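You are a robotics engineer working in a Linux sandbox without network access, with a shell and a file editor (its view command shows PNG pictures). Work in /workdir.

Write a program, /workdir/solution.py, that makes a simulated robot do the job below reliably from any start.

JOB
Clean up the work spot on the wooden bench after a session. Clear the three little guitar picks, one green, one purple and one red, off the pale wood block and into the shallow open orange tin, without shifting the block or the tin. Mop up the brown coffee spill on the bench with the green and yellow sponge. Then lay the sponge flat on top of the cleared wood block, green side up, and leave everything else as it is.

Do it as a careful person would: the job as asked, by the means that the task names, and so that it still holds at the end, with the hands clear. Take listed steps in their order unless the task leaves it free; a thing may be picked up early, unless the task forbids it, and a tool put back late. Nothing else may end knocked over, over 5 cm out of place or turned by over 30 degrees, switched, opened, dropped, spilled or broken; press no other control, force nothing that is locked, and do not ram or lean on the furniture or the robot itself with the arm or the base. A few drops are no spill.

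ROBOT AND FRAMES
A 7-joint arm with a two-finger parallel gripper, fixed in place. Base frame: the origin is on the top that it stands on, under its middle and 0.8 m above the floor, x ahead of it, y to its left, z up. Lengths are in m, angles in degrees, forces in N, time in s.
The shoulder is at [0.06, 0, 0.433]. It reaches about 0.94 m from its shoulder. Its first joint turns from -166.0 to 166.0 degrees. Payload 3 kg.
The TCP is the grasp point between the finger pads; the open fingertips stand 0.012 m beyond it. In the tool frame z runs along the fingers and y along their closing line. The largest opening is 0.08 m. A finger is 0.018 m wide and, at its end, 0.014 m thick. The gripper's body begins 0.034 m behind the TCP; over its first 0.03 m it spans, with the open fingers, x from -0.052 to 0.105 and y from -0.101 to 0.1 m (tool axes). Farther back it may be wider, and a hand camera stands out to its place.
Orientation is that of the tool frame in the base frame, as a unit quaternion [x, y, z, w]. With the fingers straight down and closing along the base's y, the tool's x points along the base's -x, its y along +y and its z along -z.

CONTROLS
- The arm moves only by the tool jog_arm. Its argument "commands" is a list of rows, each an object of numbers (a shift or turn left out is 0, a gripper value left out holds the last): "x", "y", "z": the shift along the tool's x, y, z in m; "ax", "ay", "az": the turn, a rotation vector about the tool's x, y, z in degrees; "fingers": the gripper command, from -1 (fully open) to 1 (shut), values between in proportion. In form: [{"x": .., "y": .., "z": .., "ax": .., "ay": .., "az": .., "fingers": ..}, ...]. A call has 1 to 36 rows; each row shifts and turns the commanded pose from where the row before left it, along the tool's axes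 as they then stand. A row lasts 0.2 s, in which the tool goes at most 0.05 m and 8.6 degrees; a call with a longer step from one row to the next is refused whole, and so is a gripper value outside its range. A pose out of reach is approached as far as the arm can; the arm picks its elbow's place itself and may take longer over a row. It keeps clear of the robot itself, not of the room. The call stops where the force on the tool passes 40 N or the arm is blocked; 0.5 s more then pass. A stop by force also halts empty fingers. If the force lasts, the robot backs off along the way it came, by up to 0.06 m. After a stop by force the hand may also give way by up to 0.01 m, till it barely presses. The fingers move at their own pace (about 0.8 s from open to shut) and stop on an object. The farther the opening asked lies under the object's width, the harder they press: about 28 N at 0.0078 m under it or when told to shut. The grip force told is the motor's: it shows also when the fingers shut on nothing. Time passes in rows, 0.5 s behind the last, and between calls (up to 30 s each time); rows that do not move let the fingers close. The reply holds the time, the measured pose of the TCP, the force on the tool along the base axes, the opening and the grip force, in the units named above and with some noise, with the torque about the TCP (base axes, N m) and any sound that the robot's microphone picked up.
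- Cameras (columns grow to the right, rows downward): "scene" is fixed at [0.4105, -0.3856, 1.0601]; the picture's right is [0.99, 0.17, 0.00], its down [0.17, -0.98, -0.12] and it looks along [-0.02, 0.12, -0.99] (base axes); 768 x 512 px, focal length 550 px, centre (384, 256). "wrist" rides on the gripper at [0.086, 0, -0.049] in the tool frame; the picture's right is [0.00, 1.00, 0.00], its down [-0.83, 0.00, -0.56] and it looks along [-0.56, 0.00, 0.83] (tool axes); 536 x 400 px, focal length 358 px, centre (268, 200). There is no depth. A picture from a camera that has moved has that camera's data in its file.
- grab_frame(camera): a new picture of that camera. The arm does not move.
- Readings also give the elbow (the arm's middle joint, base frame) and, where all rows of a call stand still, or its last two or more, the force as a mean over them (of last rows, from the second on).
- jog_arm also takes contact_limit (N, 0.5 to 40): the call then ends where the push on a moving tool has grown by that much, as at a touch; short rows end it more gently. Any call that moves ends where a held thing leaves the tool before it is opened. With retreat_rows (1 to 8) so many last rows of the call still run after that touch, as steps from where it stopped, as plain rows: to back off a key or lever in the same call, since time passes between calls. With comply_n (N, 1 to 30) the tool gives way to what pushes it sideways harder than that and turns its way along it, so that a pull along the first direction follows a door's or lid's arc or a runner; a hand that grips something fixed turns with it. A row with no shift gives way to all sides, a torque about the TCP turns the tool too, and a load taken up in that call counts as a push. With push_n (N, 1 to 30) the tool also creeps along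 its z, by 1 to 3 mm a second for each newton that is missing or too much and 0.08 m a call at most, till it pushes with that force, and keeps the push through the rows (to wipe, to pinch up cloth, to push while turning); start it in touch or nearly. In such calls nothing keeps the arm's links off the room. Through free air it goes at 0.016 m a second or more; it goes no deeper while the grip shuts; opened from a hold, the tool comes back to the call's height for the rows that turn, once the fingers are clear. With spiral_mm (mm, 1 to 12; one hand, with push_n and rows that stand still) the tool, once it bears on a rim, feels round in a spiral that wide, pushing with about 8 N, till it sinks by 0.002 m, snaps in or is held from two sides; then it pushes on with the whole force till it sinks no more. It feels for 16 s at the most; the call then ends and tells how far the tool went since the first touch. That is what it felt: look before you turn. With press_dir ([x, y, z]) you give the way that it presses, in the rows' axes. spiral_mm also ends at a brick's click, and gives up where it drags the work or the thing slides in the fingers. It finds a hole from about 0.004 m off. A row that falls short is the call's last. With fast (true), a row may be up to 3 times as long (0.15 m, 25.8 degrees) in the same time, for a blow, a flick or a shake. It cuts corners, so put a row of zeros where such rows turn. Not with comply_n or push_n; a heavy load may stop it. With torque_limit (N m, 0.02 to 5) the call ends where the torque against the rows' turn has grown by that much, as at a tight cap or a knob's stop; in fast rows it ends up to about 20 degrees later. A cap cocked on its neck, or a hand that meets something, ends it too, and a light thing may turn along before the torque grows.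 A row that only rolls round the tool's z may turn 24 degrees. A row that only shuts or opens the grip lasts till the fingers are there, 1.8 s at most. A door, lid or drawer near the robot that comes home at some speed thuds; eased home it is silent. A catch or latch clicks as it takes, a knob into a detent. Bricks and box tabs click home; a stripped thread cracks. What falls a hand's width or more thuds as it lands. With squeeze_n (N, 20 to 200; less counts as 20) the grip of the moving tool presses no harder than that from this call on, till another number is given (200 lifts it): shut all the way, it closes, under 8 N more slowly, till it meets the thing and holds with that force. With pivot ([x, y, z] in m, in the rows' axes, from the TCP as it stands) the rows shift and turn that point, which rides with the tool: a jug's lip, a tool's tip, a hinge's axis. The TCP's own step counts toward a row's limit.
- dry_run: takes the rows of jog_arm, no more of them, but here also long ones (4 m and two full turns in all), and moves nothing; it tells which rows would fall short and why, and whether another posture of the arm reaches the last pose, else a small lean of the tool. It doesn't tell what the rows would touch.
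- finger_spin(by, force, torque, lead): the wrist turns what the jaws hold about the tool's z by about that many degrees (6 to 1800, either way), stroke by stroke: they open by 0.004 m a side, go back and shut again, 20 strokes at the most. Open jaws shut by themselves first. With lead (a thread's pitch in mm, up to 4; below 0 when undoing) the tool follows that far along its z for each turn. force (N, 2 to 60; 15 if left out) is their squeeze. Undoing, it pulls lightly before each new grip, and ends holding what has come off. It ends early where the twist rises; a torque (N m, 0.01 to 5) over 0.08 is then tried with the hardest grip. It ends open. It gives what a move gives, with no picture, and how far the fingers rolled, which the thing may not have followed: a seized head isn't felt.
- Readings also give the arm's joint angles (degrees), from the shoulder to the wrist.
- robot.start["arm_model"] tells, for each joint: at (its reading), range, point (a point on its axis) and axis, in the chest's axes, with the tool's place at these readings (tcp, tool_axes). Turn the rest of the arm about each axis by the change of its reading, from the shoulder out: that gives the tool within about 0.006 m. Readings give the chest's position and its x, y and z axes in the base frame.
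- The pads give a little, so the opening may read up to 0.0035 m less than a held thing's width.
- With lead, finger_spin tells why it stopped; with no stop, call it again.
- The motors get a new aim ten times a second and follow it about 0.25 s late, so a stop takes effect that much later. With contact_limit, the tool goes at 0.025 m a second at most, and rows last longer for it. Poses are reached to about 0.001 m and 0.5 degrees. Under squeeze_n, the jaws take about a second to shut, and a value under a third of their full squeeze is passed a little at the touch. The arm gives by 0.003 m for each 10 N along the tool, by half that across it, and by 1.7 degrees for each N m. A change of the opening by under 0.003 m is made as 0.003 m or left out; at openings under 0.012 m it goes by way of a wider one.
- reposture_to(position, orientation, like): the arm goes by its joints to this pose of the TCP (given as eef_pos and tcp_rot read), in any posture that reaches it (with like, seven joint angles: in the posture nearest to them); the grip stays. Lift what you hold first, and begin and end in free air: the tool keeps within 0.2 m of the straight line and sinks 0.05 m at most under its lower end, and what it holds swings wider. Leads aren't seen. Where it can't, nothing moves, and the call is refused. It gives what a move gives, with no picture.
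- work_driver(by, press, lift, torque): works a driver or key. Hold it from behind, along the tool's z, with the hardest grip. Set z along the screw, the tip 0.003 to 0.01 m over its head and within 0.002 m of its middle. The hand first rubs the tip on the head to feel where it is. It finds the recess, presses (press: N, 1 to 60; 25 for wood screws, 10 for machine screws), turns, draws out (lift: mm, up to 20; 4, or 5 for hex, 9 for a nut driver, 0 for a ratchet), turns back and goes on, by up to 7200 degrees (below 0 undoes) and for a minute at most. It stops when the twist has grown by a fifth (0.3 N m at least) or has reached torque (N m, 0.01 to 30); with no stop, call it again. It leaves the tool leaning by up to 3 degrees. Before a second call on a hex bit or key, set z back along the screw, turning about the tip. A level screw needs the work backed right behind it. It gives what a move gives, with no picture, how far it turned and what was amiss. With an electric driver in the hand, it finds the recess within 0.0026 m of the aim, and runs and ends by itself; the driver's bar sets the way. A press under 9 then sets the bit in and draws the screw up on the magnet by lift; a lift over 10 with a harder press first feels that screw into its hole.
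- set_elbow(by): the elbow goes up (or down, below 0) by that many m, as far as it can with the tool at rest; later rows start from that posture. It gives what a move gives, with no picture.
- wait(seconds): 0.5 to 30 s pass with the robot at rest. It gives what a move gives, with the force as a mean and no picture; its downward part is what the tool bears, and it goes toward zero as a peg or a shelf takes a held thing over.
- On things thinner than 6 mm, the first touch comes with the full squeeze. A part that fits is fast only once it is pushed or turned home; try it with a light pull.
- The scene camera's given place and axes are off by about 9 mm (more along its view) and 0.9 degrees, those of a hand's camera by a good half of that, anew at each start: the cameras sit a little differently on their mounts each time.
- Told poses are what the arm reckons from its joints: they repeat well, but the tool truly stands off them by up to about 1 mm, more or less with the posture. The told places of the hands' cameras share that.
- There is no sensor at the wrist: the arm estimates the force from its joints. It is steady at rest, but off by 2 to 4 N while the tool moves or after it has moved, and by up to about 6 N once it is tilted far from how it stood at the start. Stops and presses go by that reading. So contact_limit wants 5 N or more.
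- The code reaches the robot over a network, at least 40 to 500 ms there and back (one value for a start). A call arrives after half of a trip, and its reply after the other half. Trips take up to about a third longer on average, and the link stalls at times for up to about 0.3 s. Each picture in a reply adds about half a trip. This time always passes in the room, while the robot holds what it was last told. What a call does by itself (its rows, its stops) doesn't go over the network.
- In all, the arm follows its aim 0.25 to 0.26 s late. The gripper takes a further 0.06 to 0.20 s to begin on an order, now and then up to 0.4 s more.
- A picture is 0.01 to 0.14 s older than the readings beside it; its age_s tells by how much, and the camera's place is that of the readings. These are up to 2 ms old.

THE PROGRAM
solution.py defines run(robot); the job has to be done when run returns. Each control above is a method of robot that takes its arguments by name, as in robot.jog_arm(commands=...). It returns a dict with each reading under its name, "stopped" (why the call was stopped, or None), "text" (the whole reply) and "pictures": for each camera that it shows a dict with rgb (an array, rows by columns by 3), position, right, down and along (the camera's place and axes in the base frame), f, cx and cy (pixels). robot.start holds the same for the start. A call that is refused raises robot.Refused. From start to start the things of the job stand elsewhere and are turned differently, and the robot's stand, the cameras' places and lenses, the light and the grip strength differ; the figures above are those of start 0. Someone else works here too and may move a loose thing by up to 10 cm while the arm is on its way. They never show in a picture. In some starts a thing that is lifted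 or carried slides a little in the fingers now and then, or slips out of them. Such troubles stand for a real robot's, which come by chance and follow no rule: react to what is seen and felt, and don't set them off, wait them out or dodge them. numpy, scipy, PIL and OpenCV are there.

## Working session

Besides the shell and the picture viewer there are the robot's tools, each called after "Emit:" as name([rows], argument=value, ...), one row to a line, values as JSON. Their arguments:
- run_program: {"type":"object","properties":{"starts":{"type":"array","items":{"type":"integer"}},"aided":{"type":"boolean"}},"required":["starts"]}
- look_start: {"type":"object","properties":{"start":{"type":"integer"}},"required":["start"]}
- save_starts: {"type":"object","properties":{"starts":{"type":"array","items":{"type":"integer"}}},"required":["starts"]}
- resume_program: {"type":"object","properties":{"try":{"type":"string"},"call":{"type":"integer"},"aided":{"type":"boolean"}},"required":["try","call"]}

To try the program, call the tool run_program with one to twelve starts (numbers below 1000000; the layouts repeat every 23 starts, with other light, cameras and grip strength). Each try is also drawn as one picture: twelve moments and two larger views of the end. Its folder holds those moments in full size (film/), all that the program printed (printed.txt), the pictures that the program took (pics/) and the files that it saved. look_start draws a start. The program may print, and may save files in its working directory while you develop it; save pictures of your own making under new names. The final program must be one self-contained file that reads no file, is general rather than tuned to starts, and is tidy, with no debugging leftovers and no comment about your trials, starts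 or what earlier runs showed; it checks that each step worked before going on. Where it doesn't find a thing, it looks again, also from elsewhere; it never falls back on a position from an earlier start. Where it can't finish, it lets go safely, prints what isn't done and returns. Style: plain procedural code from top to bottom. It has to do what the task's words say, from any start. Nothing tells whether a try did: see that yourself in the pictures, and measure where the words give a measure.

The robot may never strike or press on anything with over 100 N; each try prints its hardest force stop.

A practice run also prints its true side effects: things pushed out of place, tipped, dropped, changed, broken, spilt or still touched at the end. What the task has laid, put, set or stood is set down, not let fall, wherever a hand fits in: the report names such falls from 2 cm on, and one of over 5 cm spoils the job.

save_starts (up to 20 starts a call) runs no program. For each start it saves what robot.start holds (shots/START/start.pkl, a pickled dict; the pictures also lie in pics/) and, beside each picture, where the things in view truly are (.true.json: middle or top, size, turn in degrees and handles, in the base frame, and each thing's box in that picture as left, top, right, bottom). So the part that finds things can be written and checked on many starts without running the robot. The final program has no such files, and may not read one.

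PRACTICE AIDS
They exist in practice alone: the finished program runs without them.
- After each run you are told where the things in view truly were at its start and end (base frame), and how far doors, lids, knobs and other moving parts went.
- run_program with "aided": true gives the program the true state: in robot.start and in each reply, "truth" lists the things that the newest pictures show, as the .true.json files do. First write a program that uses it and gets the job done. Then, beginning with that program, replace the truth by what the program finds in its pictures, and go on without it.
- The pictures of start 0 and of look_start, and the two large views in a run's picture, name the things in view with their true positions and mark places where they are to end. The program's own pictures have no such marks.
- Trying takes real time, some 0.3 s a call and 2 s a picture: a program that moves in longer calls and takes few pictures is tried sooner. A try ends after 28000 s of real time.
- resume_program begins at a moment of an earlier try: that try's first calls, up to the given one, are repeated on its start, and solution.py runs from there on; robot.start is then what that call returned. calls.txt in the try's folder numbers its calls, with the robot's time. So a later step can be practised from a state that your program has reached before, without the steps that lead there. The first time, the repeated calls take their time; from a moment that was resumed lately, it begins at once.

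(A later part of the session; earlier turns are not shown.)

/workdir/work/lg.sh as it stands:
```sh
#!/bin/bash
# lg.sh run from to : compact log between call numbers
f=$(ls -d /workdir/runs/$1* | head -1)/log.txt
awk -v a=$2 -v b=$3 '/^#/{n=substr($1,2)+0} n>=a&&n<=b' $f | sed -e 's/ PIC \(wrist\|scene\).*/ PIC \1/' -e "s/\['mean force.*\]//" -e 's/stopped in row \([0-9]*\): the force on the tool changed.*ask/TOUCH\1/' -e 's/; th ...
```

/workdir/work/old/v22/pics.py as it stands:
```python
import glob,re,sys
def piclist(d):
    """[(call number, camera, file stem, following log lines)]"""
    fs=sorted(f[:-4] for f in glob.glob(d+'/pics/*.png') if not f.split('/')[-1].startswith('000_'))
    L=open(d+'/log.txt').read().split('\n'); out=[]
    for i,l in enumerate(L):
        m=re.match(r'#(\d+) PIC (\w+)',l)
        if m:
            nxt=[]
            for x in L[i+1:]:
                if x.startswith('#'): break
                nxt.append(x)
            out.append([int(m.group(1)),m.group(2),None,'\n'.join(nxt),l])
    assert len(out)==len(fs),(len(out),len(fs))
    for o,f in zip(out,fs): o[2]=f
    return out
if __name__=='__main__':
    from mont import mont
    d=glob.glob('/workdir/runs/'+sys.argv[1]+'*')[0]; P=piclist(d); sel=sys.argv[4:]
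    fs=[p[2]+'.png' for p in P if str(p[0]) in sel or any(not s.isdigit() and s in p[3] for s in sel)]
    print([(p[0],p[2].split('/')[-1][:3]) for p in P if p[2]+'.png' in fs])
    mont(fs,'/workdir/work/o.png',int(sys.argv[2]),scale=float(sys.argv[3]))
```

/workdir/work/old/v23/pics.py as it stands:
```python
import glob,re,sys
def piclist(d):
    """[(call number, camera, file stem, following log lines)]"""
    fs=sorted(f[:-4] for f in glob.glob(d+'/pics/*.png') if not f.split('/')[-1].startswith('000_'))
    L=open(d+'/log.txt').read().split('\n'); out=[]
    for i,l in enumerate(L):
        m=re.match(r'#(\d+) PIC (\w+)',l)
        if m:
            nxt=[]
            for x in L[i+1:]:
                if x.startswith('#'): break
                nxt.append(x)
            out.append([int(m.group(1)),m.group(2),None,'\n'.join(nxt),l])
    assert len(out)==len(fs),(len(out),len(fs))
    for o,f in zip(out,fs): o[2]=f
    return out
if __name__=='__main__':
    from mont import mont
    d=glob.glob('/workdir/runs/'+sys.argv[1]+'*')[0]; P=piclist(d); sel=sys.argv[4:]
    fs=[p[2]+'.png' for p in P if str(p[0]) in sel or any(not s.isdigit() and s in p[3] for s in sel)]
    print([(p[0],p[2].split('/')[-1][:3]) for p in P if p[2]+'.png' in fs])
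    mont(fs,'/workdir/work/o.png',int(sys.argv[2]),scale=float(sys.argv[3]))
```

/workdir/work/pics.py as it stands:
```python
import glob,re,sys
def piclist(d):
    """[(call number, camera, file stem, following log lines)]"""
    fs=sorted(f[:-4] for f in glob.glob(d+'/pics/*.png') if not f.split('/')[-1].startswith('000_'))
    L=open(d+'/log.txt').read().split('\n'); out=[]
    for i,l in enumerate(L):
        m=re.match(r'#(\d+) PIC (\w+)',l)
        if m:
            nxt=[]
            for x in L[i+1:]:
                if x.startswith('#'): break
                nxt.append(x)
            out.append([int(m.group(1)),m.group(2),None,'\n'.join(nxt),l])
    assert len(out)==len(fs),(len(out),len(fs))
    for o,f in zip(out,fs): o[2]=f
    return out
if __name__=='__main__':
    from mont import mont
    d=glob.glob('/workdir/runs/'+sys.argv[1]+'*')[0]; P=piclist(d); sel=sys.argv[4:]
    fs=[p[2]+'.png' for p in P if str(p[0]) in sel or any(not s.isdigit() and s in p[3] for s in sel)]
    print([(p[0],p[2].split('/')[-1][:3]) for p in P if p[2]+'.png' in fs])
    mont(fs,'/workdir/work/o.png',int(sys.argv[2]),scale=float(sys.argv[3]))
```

```bash
cd /workdir/work; python3 summ.py 043; python3 spills.py 043_start225 043_start235 043_start236 043_start237 043_start238 043_start239 2>&1 | tail; cat spills.py | head -40; cat dev_tail.py
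```

```text
043_start225 (12.6) h P h P h P h P slip@163 <heard: thud>@163 h P notin@225 G shift@239 W BLOCKED@249 c.90/.95 c.99/.99 c.00/.00 B (13.1) D wz0.021
043_start235 (12.0) h P h P h P notin@141 G W c.87/.87 c.91/.91 B (13.1) D wz0.021
043_start236 (10.1) h P h P h P notin@143 G W c.80/.80 c.00/.00 B (12.6) D wz0.018
043_start237 (9.8) h P h P h P notin@133 SHIFT G G W c.79/.79 c.80/.80 c.25/.25 B (11.0) D wz0.019
043_start238 (10.2) h P h P h P notin@135 G W c.88/.88 c.86/.86 B (12.9) D wz0.021
043_start239 (11.2) h P h P h P notin@149 G shift@161 W c.81/.81 c.86/.86 B (12.3) D wz0.019
import sys,pickle,json,glob
exec(open('final.py').read())
from PIL import Image
def loadview(stem,mount):
    j=json.load(open(stem+'.json')); j['rgb']=np.array(Image.open(stem+'.png').convert('RGB')); return remount(make_view(j),mount),j['rgb']
from pics import piclist
tiles=[]
for d in sorted(sum((glob.glob('../runs/%s*'%a) for a in sys.argv[1:]),[])):
    job=pickle.load(open(d+'/job.pkl','rb')); P=piclist(d); row=[]
    sel=[p for p in P if 'see_spill  -> {' in p[3] and p[1]=='wrist'][-1:]
    i=[k for k,p in enumerate(P) if 'see_stain' in p[3]]
    if not i: continue
    sel+=[P[i[-1]-1],P[i[-1]]]
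    for p in sel:
        v,rgb=loadview(p[2],job['mount']); im=top_down(v,rgb,{'xy':job['spill']['xy'],'yaw':0},0,.07,.001)
        im=np.uint8(np.clip(im*130/np.median(im[im>0]),0,255))[...,::-1].copy(); row.append(im)
    cv2.putText(row[0],d[8:].replace('start',''),(2,12),0,.45,(0,255,255)); tiles.append(np.hstack(row+[row[0][:,:6]*0]))
while len(tiles)%3: tiles.append(tiles[0]*0)
cv2.imwrite('o.png',np.vstack([np.hstack(tiles[i:i+3]) for i in range(0,len(tiles),3)]))


# ---- dev only
import time as _t, json as _j, pickle as _pk, traceback as _tb
_L=open('log.txt','w'); _T0=_t.process_time()
def _s(v,d=0):
        if 'robot' in v: return 'job'
        if 'light' in v: return 'view'
        return '{'+','.join('%s:%s'%(k,_s(x,d+1)) for k,x in v.items() if k not in('view','outline','border','tint','pixel','points','picks','whole','area'))+'}'
    if isinstance(v,np.ndarray): return str(np.round(v,4).tolist()).replace(' ','') if v.size<8 else 'arr%s'%(v.shape,)
    if isinstance(v,(list,tuple)): return '['+','.join(_s(x,d+1) for x in v[:5])+']'
    if isinstance(v,(float,np.floating)): return '%.4g'%v
    if callable(v): return v.__name__
    return str(v)
def _log(*a): _L.write(' '.join(map(str,a))+'\n'); _L.flush()
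def _wrap(n):
    f=globals()[n]
    def g(*a,**k):
        t=_t.process_time()
        if n in _ENTER: _log('>>',n)
        r=f(*a,**k)
        _log('  =',n,_s([x for x in a if not(isinstance(x,dict) and('robot' in x or 'light' in x))]) if n in _ARGS else '','->',_s(r),'(%.1fs)'%(_t.process_time()-t)); return r
    g.__name__=n; globals()[n]=g
_ENTER='survey clear_picks take_pick put_pick mop_spill take_sponge shift_sponge grasp_sponge hover_over_pick tin_shows_all_picks wipe lay_sponge find_block search_picks tip_over let_go set_sponge_down'.split()
_ARGS='plan_grasp plan_wipe'.split()
for _n in _ENTER+'see_upright_picks find_upright_pick plan_wipe plan_release plan_entry plan_shift fit_mount fit_block see_tin see_sponge see_spill loose_picks picks_on_block_level pick_clusters'.split(): _wrap(_n)
_sc=see_clean
def see_clean(v,s,p):
    r=_sc(v,s,p); _log('  = see_stain  -> 0 clean %.2f shown %.2f'%(r.mean(),sample(v,v['shown'],at_height(p,0.)).mean())); return r
_pp=plan_pinch
def plan_pinch(job,pick,picks):
    r=_pp(job,pick,picks); _log('  = pinch',pick['colour'],_s(r),'skew %.0f'%abs(wrap(r[0][3]+90-pick['yaw'],180))); return r
_pg=plan_grasp
def plan_grasp(job,s,pc):
    r=_pg(job,s,pc)
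    if s is job['sponge']: _log('  = grasp',_s(pc),_s(r))
    return r
class _R:
    def __init__(s,r): s._r=r; s.start=r.start; s.Refused=r.Refused; s.n=0
    def __getattr__(s,n):
        f=getattr(s._r,n)
        def g(**k):
            try: r=f(**k)
            except s.Refused as e: _log('REFUSED',n,str(e)[:200]); raise
            s.n+=1
            if n=='grab_frame':
                _log('#%d'%s.n,'PIC',k['camera'],[(t['name'][:6],t['centre'],t.get('yaw')) for t in r.get('truth',[]) if t['name'] in('guitar pick','sponge','orange pick tin','wood block')]); return r
            ax=Rotation.from_quat(r['tcp_rot']).as_matrix()
            _log('#%d'%s.n,n[:4],k.get('camera') or len(k.get('commands',[])),''.join(' '+x[:4] for x in k if x not in('commands','camera','position','orientation','like')),'t%.1f'%r['time'],r['eef_pos'],'y%.0f p%.0f'%(heading(ax[:,1])+90,np.degrees(np.arcsin(ax[2,0]))),'F',r['force'],'op',r['opening'],'g',r['gripper_force'],'q',[round(x) for x in r['joint angles']],(r['stopped'] or '')[:70], 'SHORT' if 'short' in r['text'] else '', [l for l in r['text'].split('\n') if not l.startswith(('time','eef_pos','tcp_rot','force','ft_t','opening','gripper_f','joint','elbow','chest','stop'))] or '')
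            return r
        return g
_run=run; _JOB={}
_tr=take_reading
def take_reading(job,r):
    _JOB['job']=job; return _tr(job,r)
def run(robot):
    try: _run(_R(robot))
    except Exception: _log(_tb.format_exc()); print(_tb.format_exc()[-600:])
    j=_JOB['job']; print('t',j['reading']['time'],'cpu %.0f'%(_t.process_time()-_T0))
    _pk.dump({k:({a:b for a,b in v.items() if a!='view'} if isinstance(v,dict) else v) for k,v in j.items() if k not in('robot','reading')},open('job.pkl','wb'))
```

View /workdir/work/o.png

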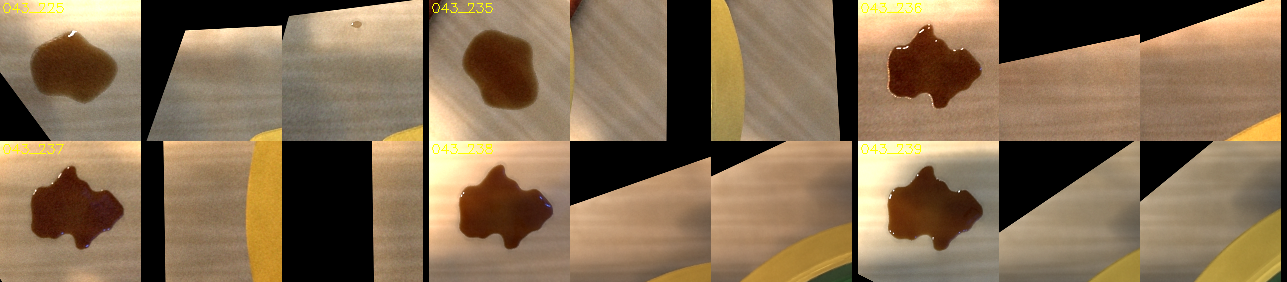

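```bash
cd /workdir/work; ./lg.sh 043_start225 150 170 220 | cut -c1-230; echo; grep -n "force on\|40 N\|passed" ../runs/043_start235/log.txt | head -5 | cut -c1-300
```

```text
#150 2  t201.2 [0.3802,0.1336,0.165] y248 p-0 F [1.3,0.5,-0.8] op 0.08 g 0.1 q [21,6,2,165,1,9,-46]   
#151 repo 0  t202.1 [0.3726,0.1119,0.1654] y247 p-0 F [1.7,0.0,-0.9] op 0.08 g 0.2 q [19,5,0,167,0,8,-47]   
#152 PIC wrist
  = loose_picks  -> [{yaw:346.5,z:0.045,mf:0.1832,colour:purple,on_wood:True,xy:[0.3933,0.1386]}]
>> hover_over_pick
  = pinch purple [[0.3928,0.1409,0.0573,593.4817,0.0,0.0],0.02439,0.2679] skew 23
  = pinch purple [[0.3928,0.1409,0.0573,593.4817,0.0,0.0],0.02439,0.2679] skew 23
#153 repo 0  t204.2 [0.3931,0.1414,0.1657] y233 p0 F [-0.5,-0.3,0.2] op 0.08 g 0.0 q [24,8,-1,162,0,10,-30]   
#154 2  t205.3 [0.3925,0.141,0.1067] y234 p0 F [0.4,-1.9,0.4] op 0.08 g 0.0 q [24,21,0,159,0,0,-31]   
#155 PIC wrist
  = loose_picks  -> [{yaw:347.1,z:0.045,mf:0.1464,colour:purple,on_wood:True,xy:[0.3938,0.1388]}]
  = pinch purple [[0.3933,0.1411,0.0573,594.1059,0.0,0.0],0.02439,0.1484] skew 23
  = hover_over_pick  -> {yaw:347.1,z:0.045,mf:0.1464,colour:purple,on_wood:True,xy:[0.3938,0.1388],pinch:[0.3933,0.1411,0.0573,594.1059,0.0,0.0],width:0.02439}
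>> take_pick
#156 1  t207.2 [0.3924,0.1407,0.1069] y234 p0 F [0.6,-1.9,0.2] op 0.0308 g 0.0 q [24,21,0,159,0,0,-31]   
#157 3  t208.5 [0.3931,0.1411,0.064] y234 p0 F [-1.1,-0.9,0.5] op 0.0308 g 0.2 q [23,31,0,155,0,-6,-31]   
#158 12  cont t211.2 [0.3934,0.141,0.0574] y234 p-0 F [-0.6,-1.0,1.1] op 0.0308 g 0.1 q [22,32,0,154,0,-7,-31] TOUCH11  
#159 1  t212.3 [0.3934,0.141,0.0575] y234 p-0 F [-0.8,-0.7,0.7] op 0.0234 g 18.3 q [22,32,1,155,0,-8,-31]   
#160 2  t213.3 [0.3933,0.1412,0.087] y234 p-1 F [-0.9,-0.1,-0.2] op 0.0234 g 18.6 q [22,26,1,157,-1,-3,-31]   
  = take_pick  -> None
>> put_pick
  = plan_release  -> [0.0971,0.2818,0.0183,458.199,0.0,0.0]
  = plan_entry  -> [0.0971,0.2818,0.06,458.199,0.0,0.0]
#161 5  t215.4 [0.3937,0.1421,0.28] y234 p0 F [-0.5,-0.1,-3.3] op 0.0234 g 17.5 q [20,-16,3,162,2,34,-32]   
#162 repo 0  t216.7 [0.3629,0.1851,0.2798] y266 p0 F [0.3,-0.9,-1.1] op 0.0234 g 18.3 q [31,-18,1,164,0,34,-55]   
#163 repo 0  t218.3 [0.3296,0.2209,0.2795] y-65 p0 F [-2.0,0.4,-0.4] op 0.0187 g 0.1 q [39,-19,0,165,0,34,-76] the held thing left the tool o  ['heard: thud']
#164 repo 0  t219.2 [0.3264,0.224,0.2805] y-62 p0 F [-1.5,0.2,-0.8] op 0.0218 g 0.0 q [40,-19,0,165,0,34,-78]   
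#165 repo 0  t220.5 [0.2858,0.2551,0.28] y-30 p-0 F [1.9,0.8,-0.9] op 0.0218 g 0.1 q [50,-20,-1,166,-1,34,-101]   
#166 repo 0  t221.9 [0.2418,0.2799,0.2797] y2 p0 F [0.0,-0.3,-1.3] op 0.0218 g 0.1 q [57,-22,0,167,0,34,-125]   
#167 repo 0  t223.3 [0.1951,0.297,0.2797] y34 p-0 F [1.0,-0.3,-1.0] op 0.0218 g 0.0 q [67,-23,-2,168,-2,35,-148]   
#168 repo 0  t224.7 [0.1473,0.3067,0.2803] y66 p0 F [2.2,-0.2,-2.3] op 0.0218 g 0.0 q [75,-25,-1,170,-1,35,-172]   
#169 repo 0  t226.1 [0.1008,0.3096,0.2798] y98 p0 F [1.2,0.1,-0.5] op 0.0218 g 0.0 q [83,-26,-1,171,-1,35,-196]   
#170 6  t227.9 [0.0977,0.2813,0.0605] y98 p-0 F [1.2,-0.4,0.2] op 0.0218 g 0.0 q [88,32,-7,166,-12,-18,-185]   
  = put_pick  -> None

89:#60 jog_ 13  cont t94.2 [0.358, 0.5475, 0.0574] y158 p-0 F [0.8, -0.9, 0.8] op 0.0308 g 0.1 q [62, 50, 0, 105, 0, 26, 83] stopped in row 10: the force on the tool changed by as much as was ask  
136:#91 jog_ 13  cont t140.9 [0.2982, 0.4986, 0.0575] y48 p0 F [-0.1, 0.2, 1.9] op 0.0312 g 0.0 q [66, 43, -2, 121, 4, 16, -166] stopped in row 11: the force on the tool changed by as much as was ask  
148:#99 jog_ 9  cont t153.4 [0.2169, 0.1929, 0.0179] y16 p-0 F [-0.3, -1.2, 0.4] op 0.0236 g 12.8 q [55, 45, -5, 165, -7, -30, -138] stopped in row 9: the force on the tool changed by as much as was aske  
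178:#118 jog_ 13  cont t180.5 [0.3237, 0.5123, 0.0574] y-24 p0 F [0.7, 0.3, 2.0] op 0.0316 g 0.1 q [63, 45, 0, 116, 0, 20, -93] stopped in row 11: the force on the tool changed by as much as was ask  
179:#119 jog_ 1  t181.6 [0.3237, 0.5124, 0.0574] y-24 p0 F [1.2, 0.0, 1.4] op 0.0236 g 7.8 q [63, 45, 0, 116, 0, 20, -93] stopped in row 1: the force on the tool passed its limit at 40 N (the   ['mean force: [0.55, 0.12, 2.99]']
```

```bash
cd /workdir/work; grep -n "^119\|^ *119" ../runs/043_start235/calls.txt | cut -c1-600; sed -n 176,184p ../runs/043_start235/log.txt | cut -c1-260; grep -l "limit at 40" ../runs/*/log.txt | wc -l; ls -d ../runs/*/log.txt | wc -l; grep -h "limit at 40" ../runs/0[34]*/log.txt | cut -c1-200; cat p3_move.py
```

```text
119:119 181.6 s jog_arm
#116 jog_ 1  t176.2 [0.3225, 0.5115, 0.1071] y-24 p0 F [0.2, -0.5, 1.0] op 0.0316 g 0.1 q [64, 38, -1, 119, 1, 24, -93]   ['mean force: [0.25, -0.45, 0.92]']
#117 jog_ 3  t177.5 [0.3239, 0.5124, 0.0646] y-24 p0 F [0.6, 0.0, 1.4] op 0.0316 g 0.1 q [63, 44, 0, 116, 0, 20, -93]   
#118 jog_ 13  cont t180.5 [0.3237, 0.5123, 0.0574] y-24 p0 F [0.7, 0.3, 2.0] op 0.0316 g 0.1 q [63, 45, 0, 116, 0, 20, -93] stopped in row 11: the force on the tool changed by as much as was ask  
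#119 jog_ 1  t181.6 [0.3237, 0.5124, 0.0574] y-24 p0 F [1.2, 0.0, 1.4] op 0.0236 g 7.8 q [63, 45, 0, 116, 0, 20, -93] stopped in row 1: the force on the tool passed its limit at 40 N (the   ['mean force: [0.55, 0.12, 2.99]']
#120 jog_ 2  t182.9 [0.3239, 0.512, 0.0881] y-24 p0 F [-0.3, -1.4, 0.1] op 0.0236 g 7.7 q [62, 40, 0, 118, 0, 22, -93]   
  = take_pick  -> None (0.0s)
>> put_pick
  = plan_release  -> [0.207,0.1703,0.0217,360.7058,-12.0,0.0] (0.3s)
  = plan_entry  -> [0.2292,0.2818,0.06,360.7058,-12.0,0.0] (0.0s)
8
138
#68 jog_ 1  t88.6 [0.4892, 0.1224, 0.057] y16 p-0 F [0.4, 2.2, -0.3] op 0.0236 g 10.0 q [14, 36, 0, 141, -5, 4, -176] stopped in row 1: the force on the tool passed its limit at 40 N (the   ['mean for
#44 jog_ 1  t62.2 [0.3778, 0.1174, 0.0585] y-68 p-0 F [-0.6, 0.0, 5.6] op 0.0261 g 0.2 q [20, 32, -1, 158, -2, -10, -90] stopped in row 1: the force on the tool passed its limit at 40 N (the   ['mean 
#82 jog_ 1  t115.9 [0.3552, 0.139, 0.0588] y-27 p0 F [-0.6, -1.1, 2.5] op 0.0273 g 0.0 q [26, 32, -2, 160, -5, -12, -124] stopped in row 1: the force on the tool passed its limit at 40 N (the   ['mean
#71 jog_ 1  t96.1 [0.4124, 0.1258, 0.057] y139 p0 F [0.5, -1.5, 0.2] op 0.0238 g 11.2 q [20, 33, 0, 153, 0, -5, 61] stopped in row 1: the force on the tool passed its limit at 40 N (the   ['mean force
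#67 jog_ 1  t104.0 [0.3914, 0.1126, 0.0569] y108 p0 F [-0.2, 1.0, 1.4] op 0.0236 g 10.0 q [18, 32, 1, 156, 1, -9, 89] stopped in row 1: the force on the tool passed its limit at 40 N (the   ['mean for
#119 jog_ 1  t181.6 [0.3237, 0.5124, 0.0574] y-24 p0 F [1.2, 0.0, 1.4] op 0.0236 g 7.8 q [63, 45, 0, 116, 0, 20, -93] stopped in row 1: the force on the tool passed its limit at 40 N (the   ['mean for


# ---------------------------------------------------------------- the arm's reach and room
# A pose is [x, y, z, yaw, pitch, roll]. Yaw is the heading of the hand's camera side. Pitch lifts
# that side, so that the fingers point towards it. Roll leans them along their closing line.

def make_poses(xy, z, yaw, pitch=0.0, roll=0.0):
    xy = np.asarray(xy, float)
    return np.stack(np.broadcast_arrays(xy[..., 0], xy[..., 1], z, yaw, pitch, roll), -1)


def tool_axes(poses):
    angles = np.reshape(poses, (-1, 6))[:, 3:] * (1, -1, -1) + (0, 0, 180)
    axes = Rotation.from_euler("ZYX", angles, degrees=True).as_matrix()
    return axes.reshape(np.shape(poses)[:-1] + (3, 3))


def shifted(poses, by):
    return poses + (*by, 0, 0, 0, 0)


def raised(poses, by):
    return poses + (0, 0, by, 0, 0, 0)


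def to_polar(poses):
    """Bearing and radius about the first joint, height, twist of the wrist, pitch and roll."""
    polar = np.array(poses, float)
    polar[..., 0], polar[..., 1] = heading(poses[..., :2] - SHOULDER[:2]), distance(poses, SHOULDER)
    polar[..., 3] = (poses[..., 3] - polar[..., 0] - 45) % 360 + 45
    return polar


def from_polar(polar):
    poses = np.array(polar, float)
    poses[..., :2] = SHOULDER[:2] + polar[..., 1:2] * towards(polar[..., 0])
    poses[..., 3] += polar[..., 0]
    return poses


def corner_angle(side, other_side, opposite):
    cosine = (side ** 2 + other_side ** 2 - opposite ** 2) / (2 * side * other_side)
    return np.degrees(np.arccos(np.clip(cosine, -1, 1)))


def lean_of(twist, pitch, roll):
    """How far the fingers point away from the first joint, round it, and down."""
    twist, pitch, roll = np.radians(twist), np.radians(pitch), np.radians(roll)
    ahead, beside = np.sin(pitch) * np.cos(roll), np.sin(roll)
    return (ahead * np.cos(twist) + beside * np.sin(twist),
            ahead * np.sin(twist) - beside * np.cos(twist), np.cos(pitch) * np.cos(roll))


def arm_shape(radius, z, twist, pitch, roll):
    """With the elbow upright: the wrist's radius and span from the shoulder, and joints 2, 4, 6."""
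    out, aside, level = lean_of(twist, pitch, roll)
    offset = WRIST_ASIDE / np.sqrt(1 - out ** 2)
    back = WRIST_BACK - offset * out
    wrist_out = np.hypot(radius - offset - back * out, back * aside)
    wrist_up = z + back * level - SHOULDER[2]
    span = np.hypot(wrist_out, wrist_up)
    at_shoulder = corner_angle(UPPER_ARM, span, FOREARM)
    second = np.degrees(np.arctan2(wrist_out, wrist_up)) - at_shoulder - UPPER_ARM_KINK
    fourth = at_shoulder + corner_angle(FOREARM, span, UPPER_ARM) + UPPER_ARM_KINK + FOREARM_KINK
    sixth = 180 - second - fourth - np.degrees(np.arctan2(out, level))
    return wrist_out, span, second, fourth, sixth


def radius_works(job, bearing, radius, z, twist, pitch, roll):
    """Whether the arm's joints stay within their limits, and the arm clear of the shelf."""
    wrist_out, span, second, _, sixth = arm_shape(radius, z, twist, pitch, roll)
    works = (span > 0.23) & (span < 0.712) & (second < 97) & (sixth > -31) & (radius > 0.16)
    if job["along_bench"] is None:
        return works
    # The last joint's housing stands over the hand, and the forearm ends to the left of the wrist.
    housing = radius - WRIST_BACK * lean_of(twist, pitch, roll)[0]
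    along, across = np.moveaxis(towards(bearing - job["along_bench"]), -1, 0)
    sideways = np.maximum(np.abs(housing * across), np.abs(wrist_out * across + 0.09 * along))
    return works & ((sideways + 0.06 < SHELF_DISTANCE) | (z + WRIST_BACK + 0.1 < SHELF_HEIGHT))


def reachable(job, poses):
    bearing, radius, z, twist, pitch, roll = np.moveaxis(to_polar(poses), -1, 0)
    aside = np.degrees(np.arcsin(np.abs(lean_of(twist, pitch, roll)[1])))
    return (radius_works(job, bearing, radius, z, twist, pitch, roll) & (twist > 75) & (twist < 378)
            & (aside <= np.interp(radius, (0.3, 0.45), (13, 30))))


def into_reach(job, polar):
    """Polar poses, each moved in or out as little as it takes to be reachable."""
    bearing, radius, *rest = polar.T[..., None]
    radii = np.hstack([radius, np.tile(np.arange(0.16, 0.9, 0.002), (len(polar), 1))])
    works = radius_works(job, bearing, radii, *rest)
    nearest = np.where(works, np.abs(radii - radius), 9).argmin(1)
    return np.column_stack([bearing, radii[np.arange(len(polar)), nearest], *rest])


def above(job, pose, by):
    """The reachable pose that is that much higher."""
    return from_polar(into_reach(job, to_polar(raised(pose, by)[None])))[0]


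def body_points():
    """The gripper's body, its camera and the wrist above them, in the tool's axes."""
    return np.vstack([box_points((-0.028, 0.028), (-0.101, 0.101), (-0.066, -0.034)),
                      box_points((-0.052, 0.036), (-0.04, 0.04), (-0.066, -0.034)),
                      box_points((0.06, 0.108), (-0.022, 0.022), (-0.082, -0.034)),
                      box_points((-0.055, 0.055), (-0.06, 0.06), (-0.2, -0.1), spacing=0.04)])


def finger_points(opening):
    one = box_points((-0.009, 0.009), (opening / 2, opening / 2 + 0.014), (0.0, FINGERTIP),
                     spacing=0.007)
    return np.vstack([one, one * (1, -1, 1)])


def finger_roots(opening):
    one = box_points((-0.0105, 0.0105), (opening / 2, opening / 2 + 0.024), (-0.03, -0.03),
                     spacing=0.008)
    return np.vstack([one, one * (1, -1, 1)])


def place_points(poses, points):
    return poses[:, None, :3] + points @ tool_axes(poses).transpose(0, 2, 1)


def known_boxes(job):
    boxes = {"stand": (STAND_PLACE, STAND), "block": (job["block"], BLOCK),
             "tin": (job["tin"], TIN), "sponge": (job["sponge"], SPONGE)}
    return {name: box for name, box in boxes.items() if box[0] is not None}


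def map_cells():
    return MAP_CORNER + grid(np.arange(MAP_COUNT[1]), np.arange(MAP_COUNT[0])) * MAP_CELL


def note_free_space(job, view):
    """Lower the map of heights wherever the view looks through to the bare bench."""
    bare = bare_wood(dict(view, shown=view["shown"] & ~view.get("arm", np.False_)))
    cells, heights = map_cells(), job["heights"]
    for level in MAP_LEVELS:
        free = sample(view, bare, at_height(cells, level))
        heights[free] = np.minimum(heights[free], level)


def doubtful_heights(job):
    """How high things may stand at each cell of the map and near it, leaving out the known ones."""
    cells, heights = map_cells(), job["heights"].copy()
    for thing, size in known_boxes(job).values():
        heights[outside(thing, size, cells) < 0.02] = 0.0
    if job["spill"] is not None:
        heights[distance(cells, job["spill"]["xy"]) < job["spill"]["length"] / 2 + 0.015] = 0.0
    heights = heights.reshape(MAP_COUNT)
    return np.dstack([heights, ndimage.maximum_filter(heights, 2 * job["berth"] + 1)])


def clashes(job, poses, points, margin, ignore=()):
    """For each pose: whether the tool's points meet a known thing, and their risk with others."""
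    heights, hits, risks = doubtful_heights(job), [], []
    for start in range(0, len(poses), 500):
        placed = place_points(poses[start:start + 500], points)
        hit = np.zeros(placed.shape[:2], bool)
        for name, (thing, size) in known_boxes(job).items():
            if name not in ignore:
                low = placed[..., 2] < thing["z"] + size[2] + margin * 0.6
                hit[low] |= outside(thing, size, placed[low]) < margin
        cell = np.round((placed[..., :2] - MAP_CORNER) / MAP_CELL).astype(int)
        cell = np.clip(cell, 0, np.array(MAP_COUNT[::-1]) - 1)
        depth = heights[cell[..., 1], cell[..., 0]] - np.maximum(placed[..., 2:], 0)
        hits.append(hit.any(1))
        risks.append(np.clip(depth / 0.01, 0, 1).sum((1, 2)))
    return np.concatenate(hits), np.concatenate(risks)


def rate_poses(job, poses, lower_parts, ignore=(), lift=0.035, margin=0.005):
    """The cost of working at each pose; infinite if it's out of reach or a thing is in the way."""
    costs = np.full(len(poses), np.inf)
    index = np.flatnonzero(reachable(job, poses) & reachable(job, raised(poses, lift)))
    if len(index):
        body_hit, body_risk = clashes(job, poses[index], body_points(), 1.6 * margin, ("sponge",))
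        lower_hit, lower_risk = clashes(job, poses[index], lower_parts, margin, ignore)
        costs[index] = np.where(body_hit | lower_hit, np.inf, np.sqrt(body_risk + lower_risk))
    return costs


def turning_cost(job, poses):
    return np.abs(to_polar(poses)[..., 3] - to_polar(job["pose"])[3]) / 200


# ---------------------------------------------------------------- moving

def is_gripping(job):
    return job["reading"]["gripper_force"] > 2.0


def take_reading(job, reading):
    """Note the tool's pose, and the place at which the fingers lose what they hold."""
    rotation = Rotation.from_quat(reading["tcp_rot"])
    yaw, down, over = rotation.as_euler("ZYX", degrees=True)
    job["reading"] = reading
    job["pose"] = np.array([*reading["eef_pos"], yaw, -down, wrap(180 - over)])
    if job["held"] is not None and not is_gripping(job):
        job["held"], job["left_at"] = None, job["pose"][:2].copy()
    return reading


def is_at(job, pose, higher):
    """Whether the tool is at the pose, or no more than that much over it."""
    return distance(job["pose"], pose) < 0.005 and job["pose"][2] < pose[2] + higher


def set_opening(job, opening):
    job["opening"] = opening
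    take_reading(job, job["robot"].jog_arm(commands=[{"fingers": float(1 - 2 * opening / OPEN)}]))


def make_rows(job, path, step):
    """Rows from the measured pose through the path, and for each the pose that it heads for."""
    position, axes, rows, aims = job["pose"][:3], tool_axes(job["pose"]), [], []
    for aim, pose in enumerate(path):
        turn = Rotation.from_matrix(axes.T @ tool_axes(pose)).as_rotvec(degrees=True)
        shift = pose[:3] - position
        count = max(1, int(np.ceil(max(np.linalg.norm(shift) / step, np.linalg.norm(turn) / 8.4))))
        for _ in range(count):
            values = (*(shift / count) @ axes, *turn / count)
            rows.append(dict(zip(("x", "y", "z", "ax", "ay", "az"), map(float, values))))
            aims.append(aim)
            axes = axes @ Rotation.from_rotvec(turn / count, degrees=True).as_matrix()
        position = pose[:3]
    return rows, aims


def follow(job, path, step=0.045, **touch):
    """Move the tool through the poses; returns why it stopped short, or None."""
    for _ in range(12):
        rows, aims = make_rows(job, path, step)
        for first in range(0, len(rows), 36):
            reading = job["robot"].jog_arm(commands=rows[first:first + 36], **touch)
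            stopped = take_reading(job, reading)["stopped"]
            if stopped:
                break
        # A call also stops where a held thing is lost, or just shifts in the fingers.
        if not stopped or SLIP not in stopped or touch and not is_gripping(job):
            break
        row = re.search(r"row (\d+)", stopped)
        path = path[aims[min(first + int(row.group(1)) if row else first, len(aims) - 1)]:]
    return stopped


def give_way(job, start):
    """Go back to where a stopped move began, and keep a wider berth from now on."""
    follow(job, [start], step=0.025)
    job["berth"] += 1
    raise Blocked("the arm met something on its way")


def move(job, path, step=0.045):
    """Move through free air."""
    start = job["pose"]
    if len(path) and follow(job, path, step):
        give_way(job, start)


def hop(job, pose):
    """Go by the joints to a pose near by, and so keep the elbow upright and the wrist unwound."""
    bearing, radius, z, twist, pitch, roll = to_polar(pose)
    _, _, second, fourth, sixth = arm_shape(radius, z, twist, pitch, roll)
    posture = np.array([bearing, second, 0, fourth, 0, sixth, 180 - twist])
    start, orientation = job["pose"], Rotation.from_matrix(tool_axes(pose)).as_quat()
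    for _ in range(8):
        try:
            reading = job["robot"].reposture_to(
                position=pose[:3].tolist(), orientation=orientation.tolist(), like=posture.tolist())
        except job["robot"].Refused:
            return move(job, [pose])
        stopped = take_reading(job, reading)["stopped"]
        if not stopped:
            return
        if SLIP not in stopped:
            break
    give_way(job, start)


def touch_down(job, pose, lowest, step):
    """Lower the tool from the pose till it touches; tells whether it did."""
    bottom = raised(pose, lowest - pose[2])
    stopped = follow(job, [pose, bottom], step, contact_limit=5)
    return bool(stopped) and SLIP not in stopped


def rise(job, by):
    move(job, [above(job, job["pose"], by)], step=0.025)


def route(job, goal, cruise):
    """Three legs of poses: up to the cruising height, round the first joint, down to the goal."""
    stops = to_polar(np.array([job["pose"], job["pose"], goal, goal]))
    stops[1:3, 2] = cruise
    if abs(stops[3, 3] - stops[0, 3]) > 30:
        stops[1:3, 4:] = 0.0
    stops[1:3] = into_reach(job, stops[1:3])
    legs = []
    for one, other in zip(stops, stops[1:]):
        bearing, radius, z, twist, pitch, roll = other - one
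        length = np.linalg.norm([np.radians(bearing) * max(one[1], other[1]), radius, z])
        turn = max(np.linalg.norm([bearing + twist, pitch, roll]), abs(twist) / 1.5)
        count = int(np.ceil(max(length / 0.04, turn / 8) - 0.03))
        legs.append(from_polar(into_reach(job, np.linspace(one, other, count + 1)[1:])))
    return legs


def carried_points(job):
    fingers = finger_points(job["opening"])
    return fingers if job["held"] is None else np.vstack([fingers, job["held"]["points"]])


def travel(job, goal):
    """Go to the pose on the lowest route that is seen to be clear."""
    lowest = max(job["pose"][2], goal[2])
    heights = [lowest, *np.arange(lowest + 0.025, HIGH, 0.03), max(lowest, HIGH)]
    points = np.vstack([body_points(), carried_points(job)])
    points = np.vstack([points, points + (0, 0, 0.012)])
    routes, costs = [route(job, goal, height) for height in heights], []
    for height, legs in zip(heights, routes):
        hit, risk = clashes(job, np.vstack([*legs, goal]), points, 0.01)
        costs.append(50 * hit.sum() + risk.sum() + (height - lowest) / 0.05)
    up, across, down = routes[int(np.argmin(costs))]
    move(job, up)
    for pose in across[::-4][::-1]:
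        hop(job, pose)
    move(job, down)


def swing_to(job, bearing, radius, twist=180):
    """Go to a place high over the bench, turning about the first joint at the smaller radius."""
    start = to_polar(job["pose"])
    corner = (start[0], radius) if radius < start[1] else (bearing, start[1])
    for place, turned in ((corner, start[3]), ((bearing, radius), twist)):
        travel(job, from_polar(make_poses(place, HIGH, turned)))


# ---------------------------------------------------------------- looking

def wrist_view(job, picture):
    """The view of the hand's camera, without the fingers and what they hold."""
    view, top = remount(make_view(picture), job["mount"]), FINGER_ROW
    if job["held"] is not None:
        held = place_points(job["pose"][None], job["held"]["points"] + (0.008, 0, 0))
        top = int(np.clip(to_pixels(view, held)[..., 1].min(), 80, top))
    view["shown"][top:] = False
    if job["opening"] == OPEN:
        view["shown"][top:, FINGER_GAP] = True
    return view


def scene_view(job, picture, reading):
    """The view of the fixed camera, with a generous mask of the arm."""
    view, tcp = make_view(picture), np.array(reading["eef_pos"])
    joints = [at_height(SHOULDER, STAND[2]), SHOULDER, reading["elbow"],
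              tcp + (0, 0, WRIST_BACK), tcp + (0, 0, 0.05)]
    arm = np.zeros(view["shown"].shape, np.uint8)
    for point in np.vstack([np.linspace(one, other, 10) for one, other in zip(joints, joints[1:])]):
        depth = max((point - view["eye"]) @ view["axes"][2], 0.05)
        middle = np.clip(to_pixels(view, point), -5000, 5000).astype(int)
        cv2.circle(arm, tuple(map(int, middle)), int(view["f"] * 0.13 / depth), 1, -1)
    return dict(view, eye=view["eye"] + job["scene_shift"], arm=arm > 0)


def look(job, camera="wrist"):
    picture = job["robot"].grab_frame(camera=camera)["pictures"][camera]
    if camera == "wrist":
        view = wrist_view(job, picture)
    else:
        view = scene_view(job, picture, job["reading"])
    if job["calibrated"]:
        note_free_space(job, view)
    return view


def look_at(job, xy, level, height, twists=None, slant=32.0):
    """A picture of a place by the hand's camera, from that high over its level if there is room."""
    if twists is None:
        twists = np.append(np.arange(90, 361, 15), np.clip(to_polar(job["pose"])[3], 80, 370))
    heights = np.arange(height, max(height, HIGH - level) + 0.02, 0.04)
    twists, heights = grid(twists, heights if job["calibrated"] else [height]).T
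    yaws, drops = heading(xy - SHOULDER[:2]) + twists, heights + CAMERA_ABOVE
    places = xy + (drops * np.tan(np.radians(slant)) - CAMERA_AHEAD)[:, None] * towards(yaws)
    polar = into_reach(job, to_polar(make_poses(places, level + heights, yaws)))
    polar[:, 3] = np.clip(polar[:, 3], 78, 375)
    poses = from_polar(polar)
    sight = poses[:, :2] + CAMERA_AHEAD * towards(poses[:, 3]) - xy
    ahead, aside = (np.degrees(np.arctan2((sight * towards(poses[:, 3] + turn)).sum(1), drops))
                    for turn in (0, 90))
    hit, risk = clashes(job, poses, np.vstack([body_points(), carried_points(job)]), 0.01)
    costs = np.minimum(((ahead - slant) / 8) ** 2 + (aside / 20) ** 2, 25)
    costs += 50 * hit + 2 * risk * job["calibrated"] + (heights - height) / 0.02
    travel(job, poses[np.argmin(costs + turning_cost(job, poses))])
    return look(job)


def far_views(job, last_seen):
    """Views to search in, each taken when it is asked for: ever more of the bench."""
    if last_seen is not None:
        yield look_at(job, last_seen, 0.0, 0.24)
    yield look(job, "scene")
    middle = heading(job["scene_middle"] - SHOULDER[:2])
    for bearing in np.clip((middle - 75, middle + 75), -100, 100):
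        swing_to(job, bearing, DRAWN_IN)
        yield look(job, "scene")
    for twist, turns in ((180, (60, 20, -20, -60)), (360, (-50, 0, 50))):
        for bearing in np.clip(middle + np.array(turns), -100, 100):
            swing_to(job, bearing, DRAWN_IN, twist)
            yield look(job)


def look_closely(job, see, thing):
    """The thing as seen whole and from near by, with that view; None if it isn't there."""
    for height in (0.13, 0.15, 0.19):
        view = look_at(job, thing["xy"], thing["z"], height)
        aim, thing = thing["xy"], see(view)
        if thing is None:
            return None
        if not thing["cut"] and distance(thing["xy"], aim) < 0.04:
            break
    return dict(thing, view=view)


def find(job, name, see):
    """Find a thing anew: where it was last seen, else by searching the bench."""
    last = job[name]
    found = look_closely(job, see, last) if last is not None else None
    if found is None:
        for view in far_views(job, last["xy"] if last is not None else None):
            glimpse = see(view)
            found = look_closely(job, see, dict(glimpse, z=0.0)) if glimpse is not None else None
            if found is not None:
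                break
        else:
            raise Unfinished(f"the {name} wasn't found")
    job[name] = found
    return found
```

```bash
cd /workdir/work; cat pics.py; python3 pics.py 043_start225 4 0.6 see_tin | tail -3
```

```text
import glob,re,sys
def piclist(d):
    """[(call number, camera, file stem, following log lines)]"""
    fs=sorted(f[:-4] for f in glob.glob(d+'/pics/*.png') if not f.split('/')[-1].startswith('000_'))
    L=open(d+'/log.txt').read().split('\n'); out=[]
    for i,l in enumerate(L):
        m=re.match(r'#(\d+) PIC (\w+)',l)
        if m:
            nxt=[]
            for x in L[i+1:]:
                if x.startswith('#'): break
                nxt.append(x)
            out.append([int(m.group(1)),m.group(2),None,'\n'.join(nxt),l])
    assert len(out)==len(fs),(len(out),len(fs))
    for o,f in zip(out,fs): o[2]=f
    return out
if __name__=='__main__':
    from mont import mont
    d=glob.glob('/workdir/runs/'+sys.argv[1]+'*')[0]; P=piclist(d); sel=sys.argv[4:]
    fs=[p[2]+'.png' for p in P if str(p[0]) in sel or any(not s.isdigit() and s in p[3] for s in sel)]
    print([(p[0],p[2].split('/')[-1][:3]) for p in P if p[2]+'.png' in fs])
    mont(fs,'/workdir/work/o.png',int(sys.argv[2]),scale=float(sys.argv[3]))
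[(26, '032'), (32, '039'), (99, '120'), (134, '160'), (210, '244'), (225, '261')]
```

View /workdir/work/o.png

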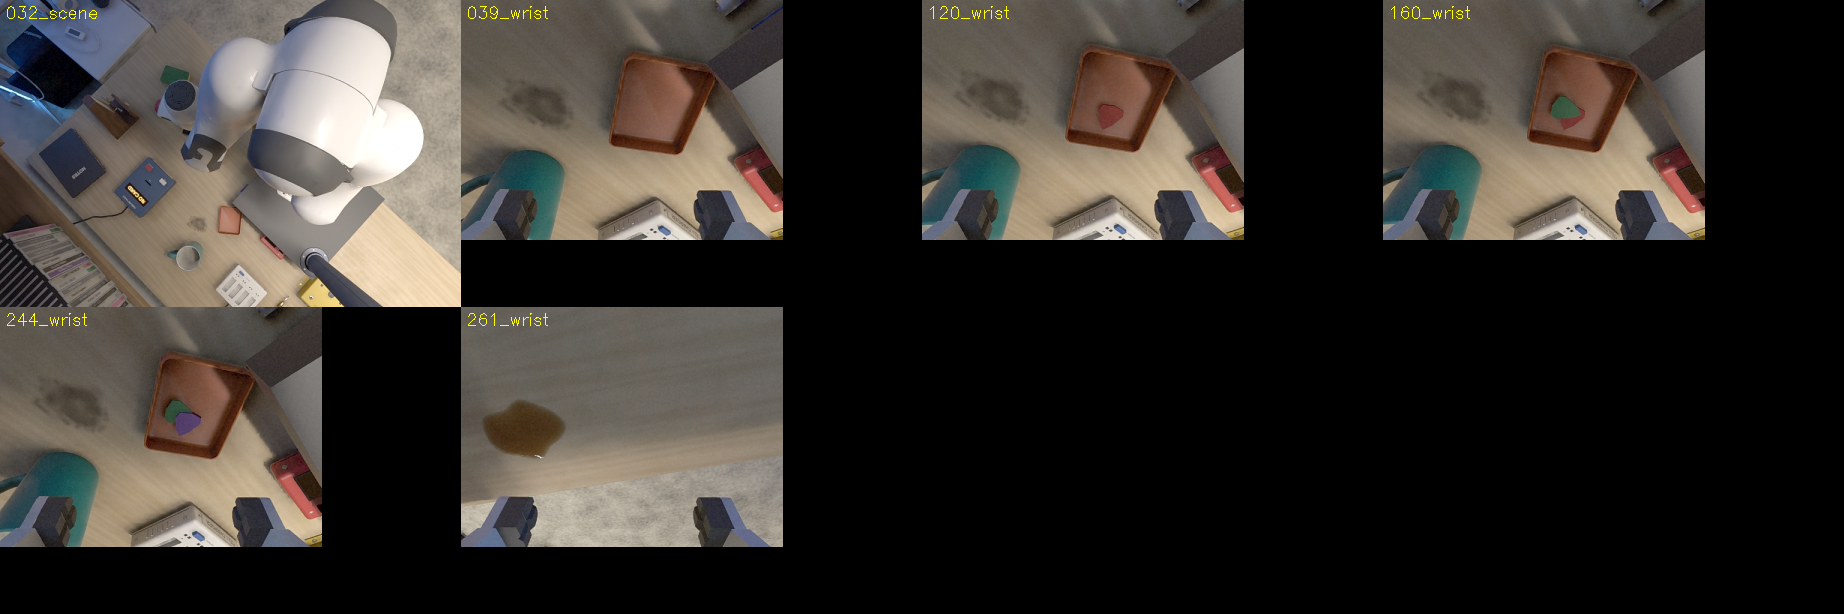

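```bash
cd /workdir/work; grep -n "^#24[3-9]\|^#25[0-3]\|plan_wipe" ../runs/043_start225/log.txt | cut -c1-420; sed -n 249p ../runs/043_start225/calls.txt | cut -c1-300; grep -c "block" ../runs/043_start225/log.txt; grep -il "stopped in row [0-9]*: the arm" ../runs/0[34]*/log.txt; grep -h "stopped in row" ../runs/0[34]*/log.txt | sed 's/.*stopped in row [0-9]*: //' | cut -c1-40 | sort | uniq -c
```

```text
320:  = plan_wipe [arr(283, 2),0] -> [None,inf] (0.0s)
321:  = plan_wipe [arr(283, 2),15] -> [arr(13, 6),3.404] (0.5s)
322:  = plan_wipe [arr(283, 2),25] -> [arr(13, 6),0.9891] (0.3s)
323:  = plan_wipe [arr(283, 2),-12] -> [arr(13, 6),2.614] (0.4s)
346:  = plan_wipe [arr(283, 2),-12] -> [arr(13, 6),2.317] (0.4s)
350:#243 repo 0  t329.4 [0.515, -0.0346, 0.1751] y267 p-0 F [0.4, 0.7, -0.5] op 0.0351 g 8.8 q [-6, 15, 1, 145, 0, 19, -91]   
351:#244 repo 0  t331.1 [0.4647, -0.0608, 0.1744] y-62 p-0 F [1.2, 0.1, -1.6] op 0.0351 g 8.6 q [-10, 10, 2, 154, -1, 15, -126]   
352:#245 repo 0  t332.8 [0.4128, -0.0799, 0.1748] y-31 p-0 F [0.8, 1.1, -0.9] op 0.0351 g 8.4 q [-19, 6, 6, 162, -2, 12, -160]   
353:#246 repo 0  t334.4 [0.361, -0.0908, 0.1743] y-0 p-0 F [-0.2, -1.2, 1.2] op 0.0351 g 8.5 q [-25, 1, 8, 170, -2, 9, -195]   
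354:#247 jog_ 4  t335.8 [0.2634, -0.062, 0.055] y0 p-11 F [0.2, -0.9, -0.6] op 0.0351 g 8.8 q [-5, 32, -13, 170, -20, -11, -178]   
355:#248 jog_ 11  cont t338.7 [0.2635, -0.062, 0.0254] y0 p-12 F [0.5, -0.8, 0.8] op 0.0351 g 9.4 q [-4, 40, -13, 166, -20, -15, -176] stopped in row 11: the force on the tool changed by as much as was ask  
356:#249 jog_ 30  push pres t341.3 [0.2374, -0.0425, 0.0238] y0 p-12 F [0.7, -0.1, 2.6] op 0.0351 g 8.9 q [-2, 42, -11, 170, -16, -20, -177] stopped in row 11: the arm was blocked (arm near the robot's body); th  
357:#250 jog_ 32  push pres t348.5 [0.2631, -0.0602, 0.0213] y0 p-12 F [0.8, 3.6, 4.8] op 0.0355 g 8.8 q [-6, 41, -9, 166, -12, -15, -182]   
358:#251 jog_ 29  push pres t355.1 [0.2642, -0.0625, 0.0205] y-0 p-12 F [1.4, 3.8, 5.2] op 0.0355 g 8.9 q [-6, 41, -10, 166, -13, -15, -182]   
359:#252 jog_ 2  t356.1 [0.2627, -0.0634, 0.0533] y-0 p-12 F [0.0, -0.5, -1.0] op 0.0351 g 8.5 q [-5, 32, -11, 170, -14, -10, -182]   
361:#253 jog_ 4  t357.6 [0.3581, -0.0936, 0.1705] y-0 p-0 F [0.2, -0.5, -1.4] op 0.0351 g 8.7 q [-31, 2, 13, 171, -2, 8, -196]   
249 341.3 s jog_arm
9
../runs/042_start225/log.txt
../runs/043_start225/log.txt
      4 the arm was blocked (arm near the robot'
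    458 the force on the tool changed by as much
      6 the force on the tool passed its limit a
     27 the held thing left the tool; the comman
```

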